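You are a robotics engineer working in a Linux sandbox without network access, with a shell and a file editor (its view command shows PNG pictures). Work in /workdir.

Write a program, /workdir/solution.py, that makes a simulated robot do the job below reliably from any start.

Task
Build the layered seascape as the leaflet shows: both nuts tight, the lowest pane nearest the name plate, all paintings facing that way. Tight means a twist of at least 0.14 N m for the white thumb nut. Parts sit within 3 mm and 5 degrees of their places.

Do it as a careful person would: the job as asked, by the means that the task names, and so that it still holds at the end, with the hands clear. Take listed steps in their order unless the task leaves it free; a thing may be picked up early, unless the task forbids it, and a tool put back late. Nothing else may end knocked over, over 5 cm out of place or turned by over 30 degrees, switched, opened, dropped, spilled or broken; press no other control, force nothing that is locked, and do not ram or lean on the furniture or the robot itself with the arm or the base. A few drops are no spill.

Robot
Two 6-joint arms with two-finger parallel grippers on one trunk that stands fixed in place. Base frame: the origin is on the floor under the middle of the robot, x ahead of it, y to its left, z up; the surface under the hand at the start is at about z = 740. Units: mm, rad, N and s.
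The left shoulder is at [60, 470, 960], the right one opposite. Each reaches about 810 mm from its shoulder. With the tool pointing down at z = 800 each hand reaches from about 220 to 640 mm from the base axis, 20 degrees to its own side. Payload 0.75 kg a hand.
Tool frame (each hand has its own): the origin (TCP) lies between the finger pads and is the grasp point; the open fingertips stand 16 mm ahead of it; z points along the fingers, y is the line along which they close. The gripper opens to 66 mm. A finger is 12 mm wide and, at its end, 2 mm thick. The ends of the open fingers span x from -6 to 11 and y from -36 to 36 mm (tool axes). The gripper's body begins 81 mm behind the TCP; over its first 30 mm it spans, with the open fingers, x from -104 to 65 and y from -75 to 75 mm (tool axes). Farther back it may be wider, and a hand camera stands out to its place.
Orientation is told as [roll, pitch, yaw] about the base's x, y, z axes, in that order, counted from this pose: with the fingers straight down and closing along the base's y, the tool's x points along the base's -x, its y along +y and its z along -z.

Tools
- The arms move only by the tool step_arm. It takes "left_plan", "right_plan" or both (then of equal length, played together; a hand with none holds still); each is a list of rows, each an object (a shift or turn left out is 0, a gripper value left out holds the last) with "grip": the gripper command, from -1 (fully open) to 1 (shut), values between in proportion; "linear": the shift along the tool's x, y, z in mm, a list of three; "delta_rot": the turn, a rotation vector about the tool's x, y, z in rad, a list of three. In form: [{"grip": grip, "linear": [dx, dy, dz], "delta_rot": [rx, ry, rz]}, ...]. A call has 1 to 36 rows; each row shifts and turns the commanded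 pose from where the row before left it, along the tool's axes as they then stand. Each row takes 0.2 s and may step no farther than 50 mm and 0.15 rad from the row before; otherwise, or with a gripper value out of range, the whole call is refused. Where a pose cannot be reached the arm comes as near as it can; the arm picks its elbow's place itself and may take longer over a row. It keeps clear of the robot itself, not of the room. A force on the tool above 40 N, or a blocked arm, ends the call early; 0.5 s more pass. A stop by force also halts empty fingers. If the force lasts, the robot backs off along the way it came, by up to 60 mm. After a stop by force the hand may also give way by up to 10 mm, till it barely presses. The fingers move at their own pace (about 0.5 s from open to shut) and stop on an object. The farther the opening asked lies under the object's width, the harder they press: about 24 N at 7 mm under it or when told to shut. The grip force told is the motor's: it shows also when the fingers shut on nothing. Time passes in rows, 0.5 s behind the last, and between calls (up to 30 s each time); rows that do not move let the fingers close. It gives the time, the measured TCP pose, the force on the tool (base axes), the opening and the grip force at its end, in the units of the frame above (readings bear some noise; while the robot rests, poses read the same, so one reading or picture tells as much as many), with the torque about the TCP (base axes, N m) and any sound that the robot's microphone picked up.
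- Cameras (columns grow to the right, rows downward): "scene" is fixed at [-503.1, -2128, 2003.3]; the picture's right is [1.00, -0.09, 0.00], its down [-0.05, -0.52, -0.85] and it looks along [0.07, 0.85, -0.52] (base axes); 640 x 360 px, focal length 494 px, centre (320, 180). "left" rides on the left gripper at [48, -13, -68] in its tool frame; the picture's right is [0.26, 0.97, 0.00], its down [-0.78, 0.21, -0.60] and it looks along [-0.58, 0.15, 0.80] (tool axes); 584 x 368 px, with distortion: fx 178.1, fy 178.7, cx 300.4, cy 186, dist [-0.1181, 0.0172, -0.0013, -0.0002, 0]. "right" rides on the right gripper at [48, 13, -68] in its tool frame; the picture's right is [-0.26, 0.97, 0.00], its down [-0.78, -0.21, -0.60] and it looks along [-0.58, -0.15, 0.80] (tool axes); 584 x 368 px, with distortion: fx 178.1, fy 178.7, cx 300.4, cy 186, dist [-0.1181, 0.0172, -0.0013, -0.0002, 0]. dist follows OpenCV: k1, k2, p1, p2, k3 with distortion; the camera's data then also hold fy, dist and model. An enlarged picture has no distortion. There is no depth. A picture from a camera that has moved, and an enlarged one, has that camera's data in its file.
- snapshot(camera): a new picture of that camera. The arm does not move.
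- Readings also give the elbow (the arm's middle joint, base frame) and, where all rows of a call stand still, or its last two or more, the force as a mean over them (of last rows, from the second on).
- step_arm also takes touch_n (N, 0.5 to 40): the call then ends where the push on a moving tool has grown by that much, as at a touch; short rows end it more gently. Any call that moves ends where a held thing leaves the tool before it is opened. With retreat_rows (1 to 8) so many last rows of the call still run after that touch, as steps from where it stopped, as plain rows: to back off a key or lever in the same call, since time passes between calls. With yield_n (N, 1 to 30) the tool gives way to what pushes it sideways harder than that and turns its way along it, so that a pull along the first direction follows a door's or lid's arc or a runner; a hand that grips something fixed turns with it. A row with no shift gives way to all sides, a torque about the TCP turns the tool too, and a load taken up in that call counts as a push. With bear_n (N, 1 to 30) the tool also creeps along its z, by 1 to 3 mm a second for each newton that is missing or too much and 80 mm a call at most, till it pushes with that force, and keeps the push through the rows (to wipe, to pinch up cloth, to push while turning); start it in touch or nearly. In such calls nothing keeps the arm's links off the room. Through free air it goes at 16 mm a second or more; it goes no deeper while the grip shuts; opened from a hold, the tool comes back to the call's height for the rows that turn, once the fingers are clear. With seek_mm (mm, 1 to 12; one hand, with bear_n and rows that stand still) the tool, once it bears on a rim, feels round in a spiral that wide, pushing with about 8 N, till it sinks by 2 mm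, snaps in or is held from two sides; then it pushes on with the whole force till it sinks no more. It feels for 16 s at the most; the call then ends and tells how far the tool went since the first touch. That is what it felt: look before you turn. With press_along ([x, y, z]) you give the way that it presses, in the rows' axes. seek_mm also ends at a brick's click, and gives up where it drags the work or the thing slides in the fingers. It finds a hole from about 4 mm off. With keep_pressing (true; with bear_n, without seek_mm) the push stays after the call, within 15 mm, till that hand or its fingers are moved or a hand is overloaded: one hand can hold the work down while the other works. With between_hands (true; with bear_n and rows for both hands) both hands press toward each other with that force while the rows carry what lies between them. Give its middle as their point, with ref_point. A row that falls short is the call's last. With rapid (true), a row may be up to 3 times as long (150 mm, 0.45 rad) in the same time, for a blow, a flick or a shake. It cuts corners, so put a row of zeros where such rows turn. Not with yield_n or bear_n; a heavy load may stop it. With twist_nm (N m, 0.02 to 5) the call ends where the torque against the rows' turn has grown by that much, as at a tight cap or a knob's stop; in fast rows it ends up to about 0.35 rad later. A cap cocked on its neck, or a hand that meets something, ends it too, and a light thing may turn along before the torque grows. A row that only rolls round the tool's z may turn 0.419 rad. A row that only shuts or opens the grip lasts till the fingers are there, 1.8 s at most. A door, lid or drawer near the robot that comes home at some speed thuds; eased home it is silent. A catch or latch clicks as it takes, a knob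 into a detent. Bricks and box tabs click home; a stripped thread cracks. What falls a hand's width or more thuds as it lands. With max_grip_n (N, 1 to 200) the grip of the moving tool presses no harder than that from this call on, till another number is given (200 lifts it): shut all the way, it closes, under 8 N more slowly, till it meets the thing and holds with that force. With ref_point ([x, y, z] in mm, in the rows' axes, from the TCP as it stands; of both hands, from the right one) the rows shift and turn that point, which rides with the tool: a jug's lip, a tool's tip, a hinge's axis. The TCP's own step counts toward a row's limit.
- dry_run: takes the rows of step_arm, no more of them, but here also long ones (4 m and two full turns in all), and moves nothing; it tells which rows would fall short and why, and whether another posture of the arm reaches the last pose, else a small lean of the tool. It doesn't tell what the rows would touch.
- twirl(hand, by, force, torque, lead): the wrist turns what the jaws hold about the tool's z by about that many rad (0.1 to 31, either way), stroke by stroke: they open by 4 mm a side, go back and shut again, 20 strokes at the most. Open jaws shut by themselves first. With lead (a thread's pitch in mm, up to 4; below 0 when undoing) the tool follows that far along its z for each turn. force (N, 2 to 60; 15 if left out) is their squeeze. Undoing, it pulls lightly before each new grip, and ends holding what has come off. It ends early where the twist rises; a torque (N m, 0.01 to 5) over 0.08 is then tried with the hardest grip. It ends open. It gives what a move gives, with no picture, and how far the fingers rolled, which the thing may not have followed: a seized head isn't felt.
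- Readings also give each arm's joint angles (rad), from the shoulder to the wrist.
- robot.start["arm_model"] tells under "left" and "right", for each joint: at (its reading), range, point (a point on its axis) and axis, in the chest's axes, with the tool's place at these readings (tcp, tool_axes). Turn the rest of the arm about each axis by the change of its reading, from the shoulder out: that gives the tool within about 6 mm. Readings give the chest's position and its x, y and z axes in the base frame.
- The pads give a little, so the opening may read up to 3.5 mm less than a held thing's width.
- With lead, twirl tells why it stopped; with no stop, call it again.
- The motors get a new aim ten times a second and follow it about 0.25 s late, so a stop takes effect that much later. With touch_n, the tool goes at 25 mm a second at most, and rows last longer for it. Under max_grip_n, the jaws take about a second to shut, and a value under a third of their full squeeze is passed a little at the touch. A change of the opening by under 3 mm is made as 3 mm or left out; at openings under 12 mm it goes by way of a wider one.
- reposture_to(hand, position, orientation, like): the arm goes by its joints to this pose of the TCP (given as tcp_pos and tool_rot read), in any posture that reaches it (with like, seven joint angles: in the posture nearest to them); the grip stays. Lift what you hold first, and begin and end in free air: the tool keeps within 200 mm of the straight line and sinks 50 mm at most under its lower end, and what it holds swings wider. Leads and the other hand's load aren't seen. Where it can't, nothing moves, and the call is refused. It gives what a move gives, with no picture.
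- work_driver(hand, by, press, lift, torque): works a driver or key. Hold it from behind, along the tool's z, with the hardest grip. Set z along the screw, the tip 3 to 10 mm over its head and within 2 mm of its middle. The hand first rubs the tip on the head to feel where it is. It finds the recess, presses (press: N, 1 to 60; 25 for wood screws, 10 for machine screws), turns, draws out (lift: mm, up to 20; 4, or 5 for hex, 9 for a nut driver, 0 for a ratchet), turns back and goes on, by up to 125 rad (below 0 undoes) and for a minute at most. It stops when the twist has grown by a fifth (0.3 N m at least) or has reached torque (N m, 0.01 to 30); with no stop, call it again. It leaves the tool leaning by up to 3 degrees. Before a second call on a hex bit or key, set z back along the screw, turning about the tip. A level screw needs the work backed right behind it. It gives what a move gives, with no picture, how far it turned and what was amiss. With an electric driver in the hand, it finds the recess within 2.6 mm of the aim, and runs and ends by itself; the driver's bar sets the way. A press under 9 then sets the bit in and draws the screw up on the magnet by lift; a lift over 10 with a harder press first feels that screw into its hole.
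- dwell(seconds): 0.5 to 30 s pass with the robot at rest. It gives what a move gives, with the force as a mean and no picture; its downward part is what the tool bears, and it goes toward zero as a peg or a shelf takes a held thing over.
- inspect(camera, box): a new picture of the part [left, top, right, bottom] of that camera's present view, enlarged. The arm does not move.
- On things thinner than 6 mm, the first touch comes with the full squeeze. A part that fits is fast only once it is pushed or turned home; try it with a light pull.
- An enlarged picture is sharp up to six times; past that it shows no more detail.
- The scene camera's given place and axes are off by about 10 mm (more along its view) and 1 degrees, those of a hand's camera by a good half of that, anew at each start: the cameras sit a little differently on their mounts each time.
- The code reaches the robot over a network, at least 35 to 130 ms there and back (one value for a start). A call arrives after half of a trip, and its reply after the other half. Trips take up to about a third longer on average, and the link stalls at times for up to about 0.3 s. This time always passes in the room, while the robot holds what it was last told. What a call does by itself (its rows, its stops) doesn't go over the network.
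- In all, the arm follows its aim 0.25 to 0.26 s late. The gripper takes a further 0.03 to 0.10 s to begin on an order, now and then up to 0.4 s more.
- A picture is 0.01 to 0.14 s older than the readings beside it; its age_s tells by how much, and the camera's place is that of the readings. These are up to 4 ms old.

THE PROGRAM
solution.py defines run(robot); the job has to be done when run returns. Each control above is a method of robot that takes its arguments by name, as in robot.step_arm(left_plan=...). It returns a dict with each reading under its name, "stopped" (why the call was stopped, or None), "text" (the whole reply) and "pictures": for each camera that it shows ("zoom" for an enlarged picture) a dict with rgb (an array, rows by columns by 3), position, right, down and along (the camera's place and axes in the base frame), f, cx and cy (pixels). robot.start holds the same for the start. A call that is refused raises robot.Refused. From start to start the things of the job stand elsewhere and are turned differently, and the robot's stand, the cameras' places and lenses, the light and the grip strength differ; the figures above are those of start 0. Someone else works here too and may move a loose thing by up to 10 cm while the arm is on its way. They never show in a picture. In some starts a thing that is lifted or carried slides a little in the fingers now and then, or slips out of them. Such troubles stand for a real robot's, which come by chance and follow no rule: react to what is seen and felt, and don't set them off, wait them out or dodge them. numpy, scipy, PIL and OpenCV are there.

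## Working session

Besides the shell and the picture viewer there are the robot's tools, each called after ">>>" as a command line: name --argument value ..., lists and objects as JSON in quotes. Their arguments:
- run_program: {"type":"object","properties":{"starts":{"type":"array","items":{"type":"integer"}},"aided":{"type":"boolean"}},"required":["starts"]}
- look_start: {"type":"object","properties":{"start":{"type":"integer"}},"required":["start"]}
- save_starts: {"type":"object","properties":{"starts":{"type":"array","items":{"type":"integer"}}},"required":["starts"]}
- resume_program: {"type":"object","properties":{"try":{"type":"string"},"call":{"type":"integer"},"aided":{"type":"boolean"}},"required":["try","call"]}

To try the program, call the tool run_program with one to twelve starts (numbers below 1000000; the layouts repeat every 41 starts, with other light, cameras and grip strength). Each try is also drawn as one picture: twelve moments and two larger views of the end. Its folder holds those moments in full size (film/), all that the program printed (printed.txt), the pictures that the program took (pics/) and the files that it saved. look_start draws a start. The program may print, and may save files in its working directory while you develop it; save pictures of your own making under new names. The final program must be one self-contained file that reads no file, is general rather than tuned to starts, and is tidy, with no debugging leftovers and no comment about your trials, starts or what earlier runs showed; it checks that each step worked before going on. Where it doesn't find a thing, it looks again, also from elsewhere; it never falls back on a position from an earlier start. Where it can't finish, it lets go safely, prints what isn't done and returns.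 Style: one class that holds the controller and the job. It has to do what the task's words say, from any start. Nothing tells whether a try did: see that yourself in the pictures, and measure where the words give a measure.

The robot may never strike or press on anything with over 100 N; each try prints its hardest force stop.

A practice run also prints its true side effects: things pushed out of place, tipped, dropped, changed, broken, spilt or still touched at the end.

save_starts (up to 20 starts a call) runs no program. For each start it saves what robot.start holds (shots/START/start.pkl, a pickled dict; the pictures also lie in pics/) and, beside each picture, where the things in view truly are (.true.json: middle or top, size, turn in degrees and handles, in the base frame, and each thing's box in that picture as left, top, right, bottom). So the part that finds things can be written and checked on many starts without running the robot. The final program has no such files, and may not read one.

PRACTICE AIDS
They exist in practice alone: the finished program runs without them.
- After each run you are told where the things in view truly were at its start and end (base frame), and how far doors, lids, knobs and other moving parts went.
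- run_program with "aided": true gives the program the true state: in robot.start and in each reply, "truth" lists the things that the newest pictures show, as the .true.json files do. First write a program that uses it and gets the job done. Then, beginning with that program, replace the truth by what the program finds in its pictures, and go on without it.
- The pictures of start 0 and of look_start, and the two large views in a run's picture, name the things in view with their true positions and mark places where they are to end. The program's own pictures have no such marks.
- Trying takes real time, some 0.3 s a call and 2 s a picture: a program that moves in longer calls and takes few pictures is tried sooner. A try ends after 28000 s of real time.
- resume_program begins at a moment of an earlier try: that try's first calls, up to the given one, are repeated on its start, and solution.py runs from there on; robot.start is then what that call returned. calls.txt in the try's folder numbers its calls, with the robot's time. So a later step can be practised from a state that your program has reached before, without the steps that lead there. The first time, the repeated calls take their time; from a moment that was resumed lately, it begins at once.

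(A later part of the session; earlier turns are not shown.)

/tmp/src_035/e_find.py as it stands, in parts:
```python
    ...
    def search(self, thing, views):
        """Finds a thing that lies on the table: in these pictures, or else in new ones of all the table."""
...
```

View /workdir/runs/036_start470/film.png

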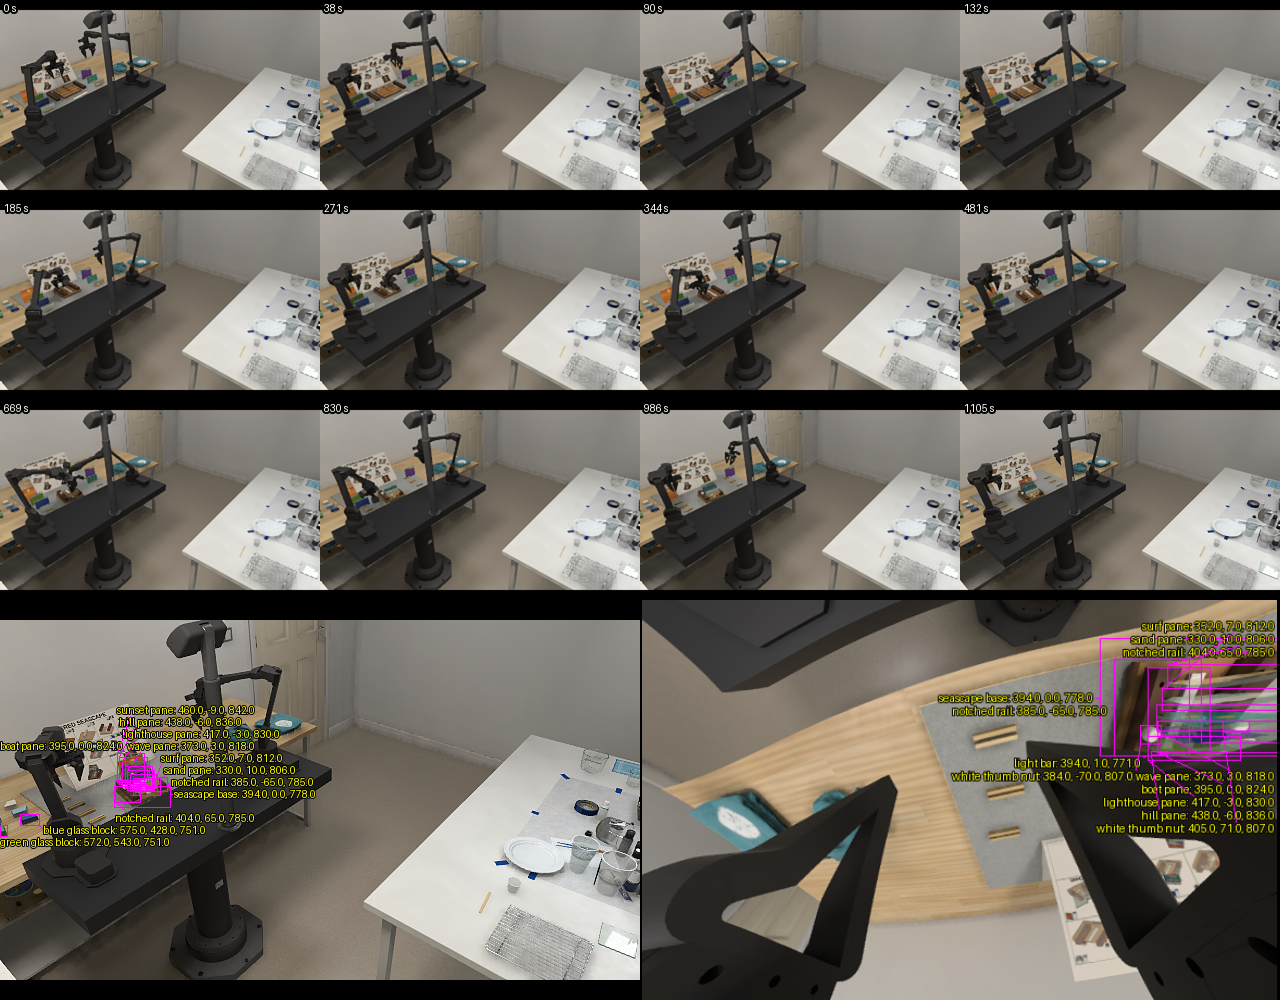

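```bash
cd /workdir && cat src/d_motion.py && sed -n 1,30p src/a_geom.py
```

```text
    # ------------------------------------------------------------ motion

    def lag(self, hand, q, way):
        """How far the aim must lead each joint, against its weight and its friction."""
        weight, trim = weight_torques(hand, q), self.arms[hand].trim
        friction = JOINT_FRICTION + 0.00155 * abs(weight) * [0, 1, 0, 0, 0, 0]
        return weight * JOINT_GIVE + way * friction + (trim[0] * (1 - way) + trim[1] * (1 + way)) / 2

    def aim_for(self, hand, q, way):
        return np.clip(q + self.lag(hand, q, way), AIM_LOW, AIM_HIGH)

    def sync(self, hand):
        """Sets the aim outright, in free air; rows only tell how it changes."""
        arm = self.arms[hand]
        aim = self.aim_for(hand, arm.q, 0)
        M = forward(hand, aim) @ DOWN
        try:
            reply = self.call("reposture_to", hand=hand, position=M[:3, 3].tolist(),
                              orientation=Rotation.from_matrix(M[:3, :3]).as_euler("xyz").tolist(),
                              like=list(self.reply[hand + "_joint angles"]))
        except self.robot.Refused:
            return
        arm.aim, arm.way, arm.synced = aim, np.zeros(6), not reply["stopped"]

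    def play(self, hand, rows, aim):
        """Plays rows that end at this aim. False after a stop or a shortfall, which leave the arm where it is."""
        arm = self.arms[hand]
        arm.aim = aim
        for first in range(0, len(rows), 36):
            reply = self.call("step_arm", **{hand + "_plan": rows[first:first + 36]})
            short = "out of reach" in reply["text"]
            if short:
                arm.failed.append(forward(hand, aim))
            if short or reply["stopped"]:
                arm.aim, arm.way, arm.synced = self.aim_for(hand, arm.q, 0), np.zeros(6), False
            for name, each in self.arms.items():
                if each.held is not None and not self.holding(name, each.held):
                    raise LookupError(f"the {each.held.name} has left the fingers")
            if short or reply["stopped"]:
                return False
        return True

    def drive(self, hand, path, pace=1.0, free=True, grip=None, swings=None):
        """Moves through these joint readings. In free air, learns from where the arm comes to rest.

        swings are turns of the wrist's joints that are laid over the last stretch.
        """
        arm = self.arms[hand]
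        q, aims = arm.q, [arm.aim]
        for target in path:
            way = np.where(abs(target - q) > WORTH_TURNING, np.sign(target - q), arm.way)
            if (way != arm.way)[1:3].any():
                aims.append(self.aim_for(hand, q, way))
            aims.append(self.aim_for(hand, target, way))
            q, arm.way = target, way
        if swings is not None:
            arm.way[3:] = 0
            shares = np.minimum(np.linspace(0.1, 1.3, len(swings)), 1)[:, None]
            aims[-1:] = (aims[-2] + shares * (self.aim_for(hand, q, arm.way) - aims[-2])
                         + swings + np.sign(swings.round(4)) * JOINT_FRICTION)
        rows = [row for a, b in itertools.pairwise(aims) for row in rows_between(hand, a, b, pace)]
        if grip is not None:
            rows[0]["grip"] = grip
        arrived = self.play(hand, rows + [{}], aims[-1])
        if arrived and free:
            learnt = np.where([arm.way <= 0, arm.way > 0], 0.3, 0.1) * np.clip(q - arm.q, -0.02, 0.02)
            arm.trim = np.clip(arm.trim + learnt, -0.02, 0.02)
        return arrived

    def glide(self, hand, poses, **options):
        """Moves the tool through these poses, straight from each to the next."""
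        path = np.vstack([line(a, b) for a, b in itertools.pairwise([self.tool(hand), *poses])])
        return self.drive(hand, self.joints(hand, path), **options)

    def lower(self, hand, goal, sway=(0, 0)):
        """A short step that may meet something; false if the tool stays above the goal.

        The wrist meanwhile sways the held thing in shrinking loops, so far along and across itself.
        """
        if any(sway):
            wrist, thing = carry(goal, -200 * Z), goal @ self.arms[hand].held.pose
            angles = np.arange(18) * pi / 2
            loops = np.c_[np.cos(angles), np.sin(angles)] * sway * np.r_[np.linspace(1.1, 0.3, 17), 0][:, None]
            lever = thing[:3, 3] - wrist
            turns = np.cross(lever, loops @ thing[:3, :2].T) / (lever @ lever)
            swings = backward(hand, pose(turns, wrist) @ move(-wrist) @ goal) - backward(hand, goal)
            arrived = self.drive(hand, self.joints(hand, goal[None]), free=False, swings=swings)
        else:
            arrived = self.glide(hand, [goal], pace=0.3, free=False)
        return arrived and (self.tool(hand) - goal)[2, 3] < 3.5

    def obstacles(self, *skip):
        """Points on all things that stand on the table or the base, but these."""
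        return np.vstack([np.empty((0, 3))] + [
            carry(self.frame(thing), thing.shape.cloud) for thing in self.things
            if self.known(thing) and not isinstance(thing.carrier, str) and not any(thing is s for s in skip)])

    def around(self, hand):
        """Points on everything that this hand must not touch on its way."""
        other = self.arms[OTHER[hand]]
        load = [] if other.held is None else [carry(other.held.pose, other.held.shape.cloud)]
        return np.vstack([self.obstacles(), carry(self.tool(OTHER[hand]), np.vstack([HAND_CLOUD] + load))])

    def ground(self, points):
        """Height of the felt, the table or the robot's stand under these points, or of what may lie far out."""
        if not self.known(self.board):
            return FLOOR + 130 + 0 * points[..., 0]
        beyond = (abs(carry(inv(self.frame(self.board)), points)[..., :2]) - [275, 380]).max(-1)
        table = np.where(beyond < 0, FLOOR, TABLE + np.clip((beyond - 40) / 5, 0, 60))
        return np.where(points[..., 0] < 182, 862, table)

    def clearance(self, tools, opening, points, load=None):
        """Least gap round a hand at each of these poses; load holds the corners of what it carries."""
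        solids = hand_solids(opening) + ([] if load is None else [load])
        corners = carry(tools, np.vstack(solids))
        gaps = (corners[..., 2] - self.ground(corners)).min(1) + 5
        hulls = [planes_of(corners).astype(np.float32) for corners in solids]
        for number, tool in enumerate(tools):
            local = carry(inv(tool), points).astype(np.float32)
            local = local[(abs(local[:, :2]) < 160).all(1) & (local[:, 2] < 170)]
            for planes in hulls:
                gaps[number] = (planes[:, :3] @ local.T + planes[:, 3:]).max(0).min(initial=gaps[number])
        return gaps

    def travel(self, hand, goal, grip=None):
        """Goes to a pose in free air, over whatever is in the way."""
        if not self.arms[hand].synced:
            self.sync(hand)
        held = self.arms[hand].held
        load = None if held is None else carry(held.pose, held.shape.corners)
        opening = self.opening(hand) if grip is None else max(self.opening(hand), 33 * (1 - grip))
        start, points, best = self.tool(hand), self.around(hand), (-np.inf, None)
        for rise in (None, 0, 25, 50, 80, 110, 150, 200):
            if rise is None:
                path = self.joints(hand, np.array([goal]))
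            else:
                top = max(start[2, 3], goal[2, 3]) + rise
                up, down = (within_reach(hand, move((top - M[2, 3]) * Z) @ M) for M in (start, goal))
                path = self.joints(hand, np.vstack([line(start, up, 60), [down], line(down, goal, 60)]))
            dense = np.vstack([np.linspace(a, b, 2 + int(abs(b - a).max() / 0.04))
                               for a, b in itertools.pairwise([self.arms[hand].q, *path])])
            gaps = self.clearance(self.tool(hand, dense), opening, points, load)
            moved = np.r_[0, np.cumsum(norm(np.diff(self.tool(hand, dense)[:, :3, 3], axis=0), axis=1))]
            wanted = np.minimum(18, np.minimum(gaps[0] + 0.1 * moved, gaps[-1] + 0.1 * (moved[-1] - moved)) - 2)
            if (gaps - wanted).min() > best[0]:
                best = (gaps - wanted).min(), path
            if best[0] >= 0:
                break
        return self.drive(hand, best[1], pace=1.0 if held is None else 0.8, grip=grip)

    def withdraw(self, hand):
        """Takes the hand out of the other one's way."""
        rest = flat(300, 330 * SIDE[hand], 0, 1000) @ DOWN
        if norm(self.tool(hand)[:3, 3] - rest[:3, 3]) > 30:
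            self.travel(hand, rest)

    def grip(self, hand, opening):
        """Sets the opening; 0 is the full squeeze."""
        self.play(hand, [{"grip": grip_for(opening)}], self.arms[hand].aim)

    def roll(self, hand, goal, opening=None, pace=1.0):
        """Turns the last joint alone to this roll. Before a new opening, the other joints are set at rest."""
        arm = self.arms[hand]
        aim, rows = arm.aim, []
        if opening is not None:
            aim, arm.way = self.aim_for(hand, arm.q, 0), np.zeros(6)
            rows = rows_between(hand, arm.aim, aim) + [{"grip": grip_for(opening)}]
        angle = goal + SIDE[hand] * aim[5]
        count = int(abs(angle) / 0.41 / pace) + 1
        rows += [{"delta_rot": [0, 0, angle / count]}] * count
        return self.play(hand, rows, np.r_[aim[:5], -SIDE[hand] * goal])

    def roll_at(self, hand, M):
        """How far the last joint is rolled with the tool at M."""
        return -SIDE[hand] * self.joints(hand, M)[5]

    def twist_felt(self, hand):
        """The torque against a clockwise roll."""
        return -reading_pose(self.reply, hand)[:3, 2] @ self.reply[hand + "_moment"]

    def wound_back(self, hand, M):
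        """The turn about the upright that leaves a tool at M a full stroke to roll."""
        return spin(Z, STROKE + self.roll_at(hand, M))

    def lookout(self, target, distance, toward, points):
        """An empty hand and a pose, clear of the points, from which its camera sees the target about that way."""
        leans = radians([[x, y, 0] for x in range(-60, 61, 12) for y in range(-60, 61, 12) if np.hypot(x, y) < 65])
        turns = (pose(leans)[:, None] @ spin(Z, np.arange(12) * pi / 6) @ DOWN).reshape(-1, 4, 4)
        turns, ranges = np.tile(turns, (3, 1, 1)), np.repeat([1, 1.3, 1.7], len(turns))
        rays = carry(turns, CLEAR_RAY)
        eyes = target - distance * ranges[:, None] * rays
        blocked = np.zeros(len(eyes), bool)
        for thing in filter(self.known, self.things):
            back = inv(self.frame(thing))
            blocked |= hidden(thing.shape.outer, carry(back, target), carry(back, eyes)) & ~hidden(
                thing.shape.outer, carry(back, target), carry(back, target - rays))
        options = []
        for hand, arm in self.arms.items():
            tools = move(eyes - carry(turns, arm.wide.mount[:3, 3])) @ turns
            cost = (self.effort(hand, tools) + 0.4 * norm(backward(hand, tools) - arm.q, axis=1) + 3 * ranges
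                    + 6 * norm(rays - toward / norm(toward), axis=1) + np.where(blocked, np.inf, 0))
            for batch in np.argsort(cost)[:600].reshape(-1, 20) if arm.held is None else ():
                free = batch[np.isfinite(cost[batch]) & (self.clearance(tools[batch], 66, points) > 20)]
                if len(free):
                    options.append((cost[free[0]], hand, tools[free[0]]))
                    break
        return min(options, key=lambda option: option[0])[1:] if options else None

    def view_from(self, target, distance, toward=-Z, points=None):
        """Takes the camera of an empty hand to where it sees this point, and gives its picture."""
        found = self.lookout(target, distance, toward, self.obstacles())
        if found is None:
            return None
        hand, tool = found
        self.make_room(hand, tool)
        self.travel(hand, tool, grip=-1)
        return self.photograph(hand, points)

    def make_room(self, hand, tool):
        """Withdraws the other hand if it is empty and near this one's way."""
        gap = min(SIDE[hand] * (M - self.tool(OTHER[hand]))[1, 3] for M in (tool, self.tool(hand)))
        if gap < 300 and self.arms[OTHER[hand]].held is None:
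            self.withdraw(OTHER[hand])
"""Builds the layered seascape: light bar, rails, thumb nuts, then the panes.

The hand cameras fit edge models of the parts. One Kalman filter holds the
errors of both arms and the poses of all parts, so that every picture also
calibrates the arm that took it. Units are mm and rad; poses are 4 x 4
matrices, and the geometry helpers work on stacks of them.
"""
import contextlib
import functools
import itertools
from types import SimpleNamespace as Record

import cv2
import numpy as np
from numpy import degrees, pi, radians
from numpy.linalg import inv, norm
from scipy.spatial import ConvexHull, KDTree
from scipy.spatial.transform import Rotation

X, Y, Z = np.eye(3)
SIDE = {"left": 1, "right": -1}
OTHER = {"left": "right", "right": "left"}
DOWN = np.diag([-1.0, 1, -1, 1])            # the tool at roll = pitch = yaw = 0
FLOOR = 750.0                               # top of the felt board
TABLE = 740.0


# ---------------------------------------------------------------- geometry

def pose(turn=(0, 0, 0), shift=(0, 0, 0)):
```

```bash
cd /workdir && cat dev/hooks.py | head -150; cat dev/j1.py; cat dev/sum.sh; grep -h -i "twist" runs/035_start410/log.txt | head -60 | cut -c1-200
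```

```text
def traced(r):
    class T(SeascapeBuilder):
        def see(s, view, thing, motion=None):
            s.fits=[]; c0=inv(s.camera(view))@s.frame(thing); out=super().see(view,thing,motion); c1=inv(s.camera(view))@s.frame(thing)
            r.say('  see',thing.name,out,' '.join(f'{f.share:.2f}/{f.size:.0f}/{f.surprise:.1f}' if f else '-' for f in s.fits),'moved',pp(inv(c0)@c1),'pose',pp(thing.pose))
            if SHOW and out is not None: s.draw(view,thing)
            return out
        def draw(s,view,thing):
            if not hasattr(view,'ov'): view.ov=cv2.resize(view.image.clip(0,255).astype(np.uint8),None,fx=2,fy=2,interpolation=cv2.INTER_CUBIC); view.n=getattr(view,'n',r.n)
            e=visible_edges(view,thing.shape,inv(s.camera(view))@s.frame(thing),s.lens(view),s.blockers(view,thing))
            if e is not None:
                for a in (e.pixels+.5)*2-.5: cv2.circle(view.ov,tuple(int(round(v*4)) for v in a),3,(255,0,255),-1,cv2.LINE_AA,2)
            cv2.imwrite(f'ov{view.n:03d}.jpg',view.ov[...,::-1])
        def photograph(s,*a,**k):
            v=super().photograph(*a,**k); v.n=r.n; s.tell(); return v
        def tell(s):
            old=s.__dict__.setdefault('told',set())
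            for t in r.log[-1][2].get('truth') or []:
                key=f"{t['name']} {t['centre']} yaw {t.get('yaw')} z {t.get('foot_top_z')} "+' '.join(f'{k}={v}' for k,v in t.items() if k not in('name','centre','yaw','foot_top_z','size','box','handles','boxes'))
                if key not in old: old.add(key); r.say('    TRUE',key[:200])
        def sight(s,*a,**k):
            f=super().sight(*a,**k); s.__dict__.setdefault('fits',[]).append(f); return f
        def glide(s,hand,poses,**k):
            out=super().glide(hand,poses,**k); r.say('  glide',hand,out,'miss',(s.tool(hand)-poses[-1])[:3,3],degrees(twist(s.tool(hand)@inv(poses[-1]))[:3]),'F',s.reply[hand+'_wrist_force'],'op',s.opening(hand),s.rel(hand)); return out
        def rel(s,hand):
            t=s.arms[hand].held
            return '' if t is None or not s.known(s.base) else 'in base '+pp(inv(s.frame(s.base))@s.frame(t))
        def travel(s,hand,goal,grip=None):
            out=super().travel(hand,goal,grip); r.say(' travel',hand,out,goal[:3,3],'miss',(s.tool(hand)-goal)[:3,3]); return out
        def grip(s,hand,opening):
            super().grip(hand,opening); r.say('  grip',hand,opening,'->',s.opening(hand),s.reply[hand+'_grasp_force'])
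        def roll(s,hand,goal,opening=None,**k):
            out=super().roll(hand,goal,opening,**k); r.say('  roll',hand,round(goal,2),opening,'at',round(float(-SIDE[hand]*s.arms[hand].q[5]),2),'twist',round(float(s.twist_felt(hand)),3),'op',s.opening(hand),s.reply[hand+'_grasp_force'],'F',s.reply[hand+'_wrist_force'],'tool',carry(inv(s.frame(s.base)),s.tool(hand)[:3,3])); return out
        def plan(s,thing,*a,**k):
            p=super().plan(thing,*a,**k); r.say('PLAN',thing.name,p.cost<1e9 and (p.hand,int(p.goal),round(float(p.cost),1),p.opening,pp(p.grasp@DOWN))); return p
        def survey(s):
            s.surveys=getattr(s,'surveys',0)+1
            if s.surveys>MAXSURVEY: raise KeyboardInterrupt('dev survey limit')
            return super().survey()
        def mark(s,name):
            r.limit=s.reply['t']+STEPLIMIT
            d={k:v for k,v in s.__dict__.items() if k not in('robot','fits','pick')}
            d['reply']={k:v for k,v in s.reply.items() if k!='pictures'}
            pickle.dump({k:v for k,v in _plain(d).items()},open(f'ck_{name}.pkl','wb')); r.say('MARK',name,'t',s.reply['t'])
    for name in ('pick','insert','release','locate','examine','match','find_name_plate','fetch','mount','drag','screw','review','post_watcher','set_down','home','stage','take_hold','entered','tighten','recover','search','make_way','straighten','true_up','turn_over','scoop','shove','find_pane','place','descend'):
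        if hasattr(SeascapeBuilder,name):
            def wrap_(name=name,f=getattr(SeascapeBuilder,name)):
                def g(s,*a,**k):
                    r.say(name.upper(),*[getattr(x,'name',x) for x in a if isinstance(x,str) or hasattr(x,'name')]); out=f(s,*a,**k)
                    r.say(name.upper(),'->',pp(out) if isinstance(out,np.ndarray) and out.shape==(4,4) else out if isinstance(out,(bool,np.bool_,type(None))) else '..'); return out
                return g
            setattr(T,name,wrap_())
    return T(r)
SHOW=True; MAXSURVEY=2; STEPLIMIT=480
FEATS={'whiteness':whiteness,'brownness':brownness}
def _plain(d):
    import copy
    d=copy.deepcopy(d)
    for t in d['things']:
        if hasattr(t,'feature'): t.feature=t.feature.__name__
    return d
def restore(B,path):
    d=pickle.load(open(path,'rb')); fresh=[dict(vars(t)) for t in B.things]; reply=B.reply
    B.__dict__.update(d); B.reply=reply
    for t,f in zip(B.things,fresh): t.__dict__.update({k:v for k,v in f.items() if k not in('pose','carrier') and not (t.kind=='base' and k in('shape','least_share'))}); t.shape.__dict__.setdefault('bold',0.12)
STEPS=[('found',lambda B:B.find_all()),('bar',lambda B:B.mount(B.bar,BAR_SEATS)),('rails',lambda B:B.fit_rails()),('near',lambda B:B.bring_base_near()),('nuts',lambda B:B.fit_nuts())]+[
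  (n,lambda B,k=k:B.mount(B.panes[k],pane_seat(k)[None])) for k,n in enumerate(PANES)]+[('true',lambda B:B.true_up())]
def run(robot):
    import json,os
    r=Rec(robot); cfg=json.load(open('/workdir/cfg.json')); names=[n for n,_ in STEPS]; first=0
    try:
        if cfg.get('from'):
            r.start={**r.start,'pictures':pickle.load(open('/workdir/shots/0/start.pkl','rb'))['pictures']}
        B=traced(r)
        if cfg.get('from'):
            restore(B,f"/workdir/runs/{cfg['try']}/ck_{cfg['from']}.pkl"); first=names.index(cfg['from'])+1
        r.limit=r.start['t']+STEPLIMIT
        for n,f in STEPS[first:names.index(cfg.get('to','sunset'))+1]: f(B); B.mark(n)
        for h in SIDE: B.withdraw(h)
    except (Exception,KeyboardInterrupt): traceback.print_exc(limit=-2); r.say(traceback.format_exc())
    finally: r.save()
#!/bin/sh
# one line per run: steps with tries
for d in /workdir/runs/$1_*; do printf "%s: " $(basename $d | sed 's/.*start//'); awk '/ MARK /{printf "%s@%d ", $3, $1} /ENTERED -> False/{printf "x"} /ENTERED -> True/{printf "+"} / RECOVER [a-z]/{printf "R(%d)",$1} / LOCATE [a-z]/{printf "L%s(%d)",substr($3,1,2),$1} /STOPPED/{printf "S(%d)",$1} /out of reach/{printf "O(%d)",$1} /SET_DOWN [a-z]/{printf "d"} /TAKE_HOLD -> False/{printf "t"} /SCREW -> False/{printf "N(%d)",$1} /SCREW -> True/{printf "n"}' $d/log.txt; echo; done
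178   roll right 2.75 None at 2.74 twist 0.024 op 18.8 31.9 F [-7.6, -8.5, 4.8] tool [ -0.51 -72.58  71.34]
192   roll right 2.75 0 at 2.74 twist -0.049 op 19.2 32.1 F [3.3, 1.3, -0.6] tool [ -0.19 -75.69  68.08]
193   roll right -2.75 31.7 at -2.74 twist 0.029 op 31.2 0.0 F [-6.7, -7.6, -0.9] tool [  0.69 -75.92  69.38]
199   roll right 2.75 0 at 2.74 twist 0.063 op 18.8 32.3 F [-7.0, -6.5, 0.5] tool [  0.01 -74.89  67.56]
200   roll right -2.75 31.7 at -2.74 twist 0.028 op 31.8 0.0 F [0.1, 1.3, -0.5] tool [  0.4  -75.19  67.86]
202   roll right 2.75 0 at 2.73 twist 0.001 op 19.2 32.2 F [-2.6, -1.9, -0.6] tool [  0.25 -73.6   68.23]
203   roll right -2.75 31.7 at -2.74 twist 0.001 op 31.2 0.2 F [-8.7, -10.5, -0.6] tool [  0.84 -73.73  70.03]
217   roll right 2.75 0 at 2.74 twist 0.087 op 18.8 31.7 F [-0.3, -1.0, -0.3] tool [ -0.69 -77.43  68.05]
218   roll right -2.75 31.7 at -2.74 twist 0.04 op 31.8 0.0 F [7.6, 8.0, -0.6] tool [  0.01 -77.05  69.74]
224   roll right 2.75 0 at 2.74 twist 0.019 op 19.2 31.8 F [-0.1, -1.0, 0.1] tool [ -1.21 -78.3   66.65]
225   roll right -2.75 31.7 at -2.74 twist 0.028 op 32.2 0.0 F [6.2, 7.5, -1.0] tool [ -1.01 -78.3   66.74]
231   roll right 0.25 0 at 0.24 twist 0.005 op 19.2 32.3 F [4.3, 4.0, 0.1] tool [ -1.21 -73.4   68.3 ]
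232   roll right 0.45 None at 0.44 twist 0.045 op 19.2 31.3 F [3.6, 3.5, -0.8] tool [ -0.92 -73.8   68.39]
233   roll right 0.65 None at 0.63 twist 0.059 op 19.2 31.7 F [-4.8, -5.0, 0.7] tool [ -0.82 -74.2   68.31]
234   roll right 0.85 None at 0.83 twist 0.017 op 19.2 32.1 F [-2.1, -3.2, 0.9] tool [ -0.92 -74.7   68.1 ]
235   roll right 1.05 None at 1.03 twist -0.001 op 19.2 31.8 F [-8.8, -10.1, 0.7] tool [ -0.92 -75.11  68.12]
236   roll right 1.25 None at 1.23 twist 0.038 op 19.2 32.6 F [-3.6, -6.0, 0.3] tool [ -1.02 -75.3   68.22]
237   roll right 1.45 None at 1.43 twist 0.068 op 19.2 32.2 F [-4.6, -5.5, 0.3] tool [ -1.02 -76.    67.82]
238   roll right 1.65 None at 1.63 twist 0.09 op 19.2 32.4 F [3.5, 3.2, 1.4] tool [ -1.13 -76.09  67.72]
239   roll right 1.85 None at 1.84 twist 0.062 op 19.2 32.4 F [8.5, 6.7, 1.0] tool [ -1.12 -76.2   67.72]
240   roll right 2.05 None at 2.03 twist 0.08 op 19.2 32.4 F [9.6, 8.0, 3.5] tool [ -1.13 -76.2   67.72]
241   roll right 2.25 None at 2.22 twist 0.287 op 19.2 31.8 F [-3.3, -3.5, -0.6] tool [ -1.43 -76.1   67.72]
242   roll right 2.33 None at 2.3 twist 0.302 op 19.2 32.1 F [7.1, 5.9, 0.5] tool [ -1.52 -75.79  67.52]
264   roll left 2.75 None at 2.73 twist -0.005 op 18.8 31.8 F [1.6, -2.8, 7.4] tool [-1.34 73.11 71.18]
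278   roll left 2.75 0 at 2.73 twist 0.069 op 19.2 32.0 F [-6.1, 7.1, -0.2] tool [-2.05 74.33 66.15]
279   roll left -2.75 31.7 at -2.74 twist -0.02 op 32.0 0.1 F [5.8, -5.7, -1.1] tool [-1.64 73.61 66.46]
281   roll left 2.75 0 at 2.73 twist -0.01 op 18.6 31.7 F [-9.5, 8.8, 0.0] tool [-1.45 73.02 67.06]
282   roll left -2.75 31.7 at -2.74 twist 0.035 op 31.6 0.0 F [-6.0, 7.3, -1.6] tool [-0.85 71.4  67.88]
288   roll left 2.75 0 at 2.73 twist -0.001 op 19.2 32.5 F [-5.4, 6.5, 0.2] tool [-1.12 74.98 67.26]
289   roll left -2.75 31.7 at -2.74 twist 0.018 op 31.2 0.0 F [-0.2, 0.6, -0.1] tool [-0.61 74.28 68.75]
291   roll left 2.75 0 at 2.74 twist 0.08 op 18.6 31.8 F [-12.6, 11.6, -1.2] tool [-1.13 74.02 69.24]
292   roll left -2.75 31.7 at -2.74 twist -0.036 op 31.6 0.2 F [5.4, -5.6, -0.8] tool [-0.91 73.1  70.34]
298   roll left 2.75 0 at 2.73 twist 0.04 op 19.2 32.2 F [2.8, -1.1, -0.5] tool [-0.98 75.84 66.76]
299   roll left -2.75 31.7 at -2.74 twist -0.024 op 31.2 0.0 F [1.9, -2.1, -1.0] tool [-1.18 75.15 67.05]
301   roll left 0.25 0 at 0.23 twist 0.031 op 18.8 32.3 F [0.6, 0.5, 0.4] tool [-0.16 75.61 67.09]
302   roll left 0.45 None at 0.44 twist 0.094 op 18.6 31.8 F [7.9, -6.3, -0.3] tool [-0.66 75.81 66.98]
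303   roll left 0.65 None at 0.64 twist 0.069 op 18.6 32.0 F [3.9, -3.6, -0.4] tool [-0.55 75.91 66.88]
304   roll left 0.85 None at 0.84 twist 0.055 op 18.6 32.0 F [-4.4, 4.7, -0.2] tool [-0.45 75.91 66.89]
305   roll left 1.05 None at 1.04 twist 0.07 op 18.6 31.9 F [3.7, -3.7, 0.2] tool [-0.04 75.21 68.28]
306   roll left 1.25 None at 1.24 twist 0.021 op 18.6 31.8 F [-11.4, 11.9, -0.5] tool [-0.04 75.21 68.28]
307   roll left 1.45 None at 1.44 twist 0.057 op 18.6 31.8 F [-1.6, 1.6, -0.2] tool [ 0.25 75.42 67.69]
308   roll left 1.65 None at 1.64 twist 0.055 op 18.6 31.5 F [2.0, 0.2, 0.1] tool [ 0.04 75.42 66.6 ]
309   roll left 1.85 None at 1.84 twist 0.074 op 18.6 32.1 F [-7.1, 7.8, -0.2] tool [-0.15 75.42 66.7 ]
310   roll left 2.05 None at 2.04 twist 0.093 op 18.6 32.7 F [-3.4, 4.2, -0.8] tool [-0.25 75.31 66.8 ]
311   roll left 2.25 None at 2.23 twist 0.213 op 18.6 31.7 F [-13.3, 12.3, -0.1] tool [-0.55 75.32 67.08]
312   roll left 2.33 None at 2.3 twist 0.289 op 18.6 31.6 F [-4.5, 4.7, -1.1] tool [-0.54 75.31 67.27]
313   roll left 2.41 None at 2.39 twist 0.333 op 18.6 31.8 F [-4.9, 5.3, -0.3] tool [-0.35 75.31 67.29]
```

```bash
cd /workdir && cat > /tmp/tw.py <<'EOF'
import glob,re,sys
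for d in sorted(sum((glob.glob(f'runs/{n}_*') for n in sys.argv[1:]),[])):
    try: L=open(d+'/log.txt').read().splitlines()
    except: continue
    cur=None; allr=[]
    for l in L:
        if ' TIGHTEN -> ' in l:
            if 'True' in l and cur: print(d[5:],'F',g,' '.join(f'{v:.2f}' for v in cur[-14:]))
            cur=None
        elif ' TIGHTEN ' in l: cur=[]
        elif cur is not None and ' roll ' in l:
            m=re.search(r'twist (\S+) op (\S+) (\S+)',l); cur.append(float(m[1])); g=m[3]
EOF
python3 /tmp/tw.py 031 035 | sort -k3 -n | cut -c1-150
```

```text
031_start367 F 22.0 0.02 0.05 0.04 0.00 0.07 0.04 0.02 0.09 0.11 0.12 0.20 0.24 0.29
031_start367 F 22.0 0.07 0.06 0.03 0.08 0.05 0.04 0.05 0.10 0.11 0.17 0.13 0.26 0.26
031_start347 F 22.6 0.07 0.33 0.26
031_start347 F 23.0 0.01 0.01 -0.02 0.08 0.05 0.07 0.05 0.09 0.16 0.20 0.24 0.26
035_start407 F 23.9 -0.04 0.01 0.05 0.02 -0.04 -0.02 0.07 0.03 0.08 0.12 0.23 0.26 0.25
035_start407 F 24.0 0.01 0.06 0.10 0.08 0.07 0.06 0.09 0.18 0.09 0.28 0.18 0.19 0.12 0.22
035_start408 F 24.1 0.10 0.05 0.04 -0.03 0.02 0.04 0.00 0.09 0.11 0.18 0.22 0.28 0.25
035_start408 F 24.3 0.10 0.01 0.09 0.04 0.07 0.03 0.03 0.08 0.13 0.19 0.23 0.28 0.31
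035_start406 F 24.6 0.03 0.01 -0.02 0.04 0.02 0.03 0.05 0.10 0.07 0.17 0.25 0.28
035_start406 F 25.0 0.09 0.03 0.03 0.06 0.07 0.04 0.07 0.05 0.10 0.16 0.20 0.29 0.32
031_start330 F 25.6 0.01 0.00 0.11 0.06 0.13 0.04 0.08 0.07 0.10 0.18 0.16 0.24 0.24
031_start330 F 26.0 0.10 0.10 0.01 0.06 0.01 0.07 -0.02 0.08 0.04 0.13 0.17 0.16 0.22 0.28
031_start332 F 27.4 0.07 0.02 0.07 0.10 0.05 0.08 0.07 0.11 0.14 0.16 0.22 0.24 0.36
031_start332 F 28.1 0.01 0.04 0.03 0.09 0.11 0.13 0.03 0.09 0.05 0.08 0.22 0.21 0.26 0.30
035_start404 F 28.8 0.05 0.05 0.04 0.07 0.06 0.01 0.08 0.07 0.15 0.12 0.19 0.26 0.32
035_start404 F 29.0 0.09 0.03 0.07 0.05 0.07 0.07 0.14 0.08 0.11 0.12 0.14 0.21 0.29 0.34
035_start395 F 31.0 0.21 0.21 0.31 0.36
035_start395 F 31.3 0.07 0.08 0.01 0.07 0.04 0.06 -0.02 0.02 0.09 0.20 0.24 0.20 0.22 0.24
035_start410 F 31.8 0.09 0.07 0.06 0.07 0.02 0.06 0.06 0.07 0.09 0.21 0.29 0.33
035_start410 F 32.1 0.04 0.06 0.02 -0.00 0.04 0.07 0.09 0.06 0.08 0.29 0.30
031_start357 F 32.7 0.09 -0.03 0.04 0.05 0.04 0.04 -0.01 0.07 0.05 0.18 0.26 0.32
031_start365 F 32.7 0.08 0.01 0.09 0.08 0.05 0.04 0.05 0.11 0.07 0.15 0.12 0.23 0.34 0.32
035_start381 F 32.7 0.02 -0.02 -0.01 0.04 0.00 0.01 0.05 0.07 0.13 0.14 0.21 0.23 0.32
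031_start338 F 32.9 0.02 0.07 0.03 0.02 0.04 0.06 0.06 0.07 0.09 0.07 0.24 0.24 0.31
031_start346 F 32.9 0.08 0.07 0.08 0.09 0.09 0.03 0.04 0.07 0.12 0.20 0.21 0.25 0.33
031_start366 F 32.9 0.03 0.02 -0.03 0.08 0.09 0.05 0.10 0.08 0.11 0.24 0.24
031_start366 F 32.9 0.12 0.07 0.10 0.07 0.02 -0.04 0.04 0.07 0.11 0.24 0.23 0.16 0.14 0.26
035_start374 F 32.9 0.03 0.04 0.04 0.01 0.05 0.07 0.06 0.01 0.06 0.15 0.21 0.26 0.31
031_start338 F 33.0 0.07 0.10 0.10 0.08 0.04 0.18 0.11 0.03 0.15 0.17 0.24 0.15 0.19
031_start346 F 33.0 0.08 0.06 0.05 -0.02 0.04 0.06 0.09 0.03 0.13 0.18 0.20 0.28 0.32
031_start355 F 33.0 0.07 0.06 0.08 0.07 0.11 0.06 0.08 0.04 0.09 0.10 0.30 0.35
035_start379 F 33.0 0.05 0.02 0.07 0.06 0.05 0.01 0.04 0.03 0.13 0.13 0.14 0.15 0.25
035_start381 F 33.0 0.00 0.10 0.09 0.06 0.02 0.06 0.04 0.09 0.14 0.09 0.28 0.25
031_start355 F 33.1 0.08 0.09 0.06 0.07 0.10 0.06 0.07 0.04 0.12 0.16 0.18 0.21 0.27
031_start357 F 33.1 0.05 0.01 0.04 -0.01 -0.02 0.07 -0.01 -0.00 0.06 0.14 0.16 0.32 0.26
035_start374 F 33.1 0.04 0.01 0.04 0.06 0.04 0.11 0.07 0.05 0.06 0.21 0.24 0.27 0.31
035_start371 F 33.2 0.00 0.02 0.10 0.02 0.11 0.09 0.09 0.13 0.07 0.23 0.25 0.21 0.26 0.31
035_start373 F 33.2 0.04 0.06 0.08 0.08 0.04 0.07 0.03 0.07 0.09 0.21 0.25 0.31
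035_start434 F 33.2 0.03 0.03 0.01 0.02 0.06 0.01 -0.01 0.05 0.12 0.12 0.20 0.21 0.28
035_start373 F 33.3 0.06 0.03 0.03 0.02 -0.01 0.04 0.02 0.07 0.16 0.16 0.13 0.21 0.18
031_start365 F 33.5 0.07 0.04 0.05 0.05 0.04 0.03 0.02 0.08 0.06 0.20 0.20 0.26 0.37
035_start371 F 33.5 0.10 -0.05 0.07 -0.05 0.05 0.04 0.01 0.04 0.09 0.04 0.19 0.21 0.26 0.35
035_start379 F 33.5 0.06 0.10 0.05 0.06 0.09 -0.00 -0.00 0.04 0.12 0.12 0.15 0.21 0.32
035_start434 F 33.6 0.06 0.05 0.06 0.08 0.05 0.04 0.05 0.07 0.15 0.17 0.26 0.27
```

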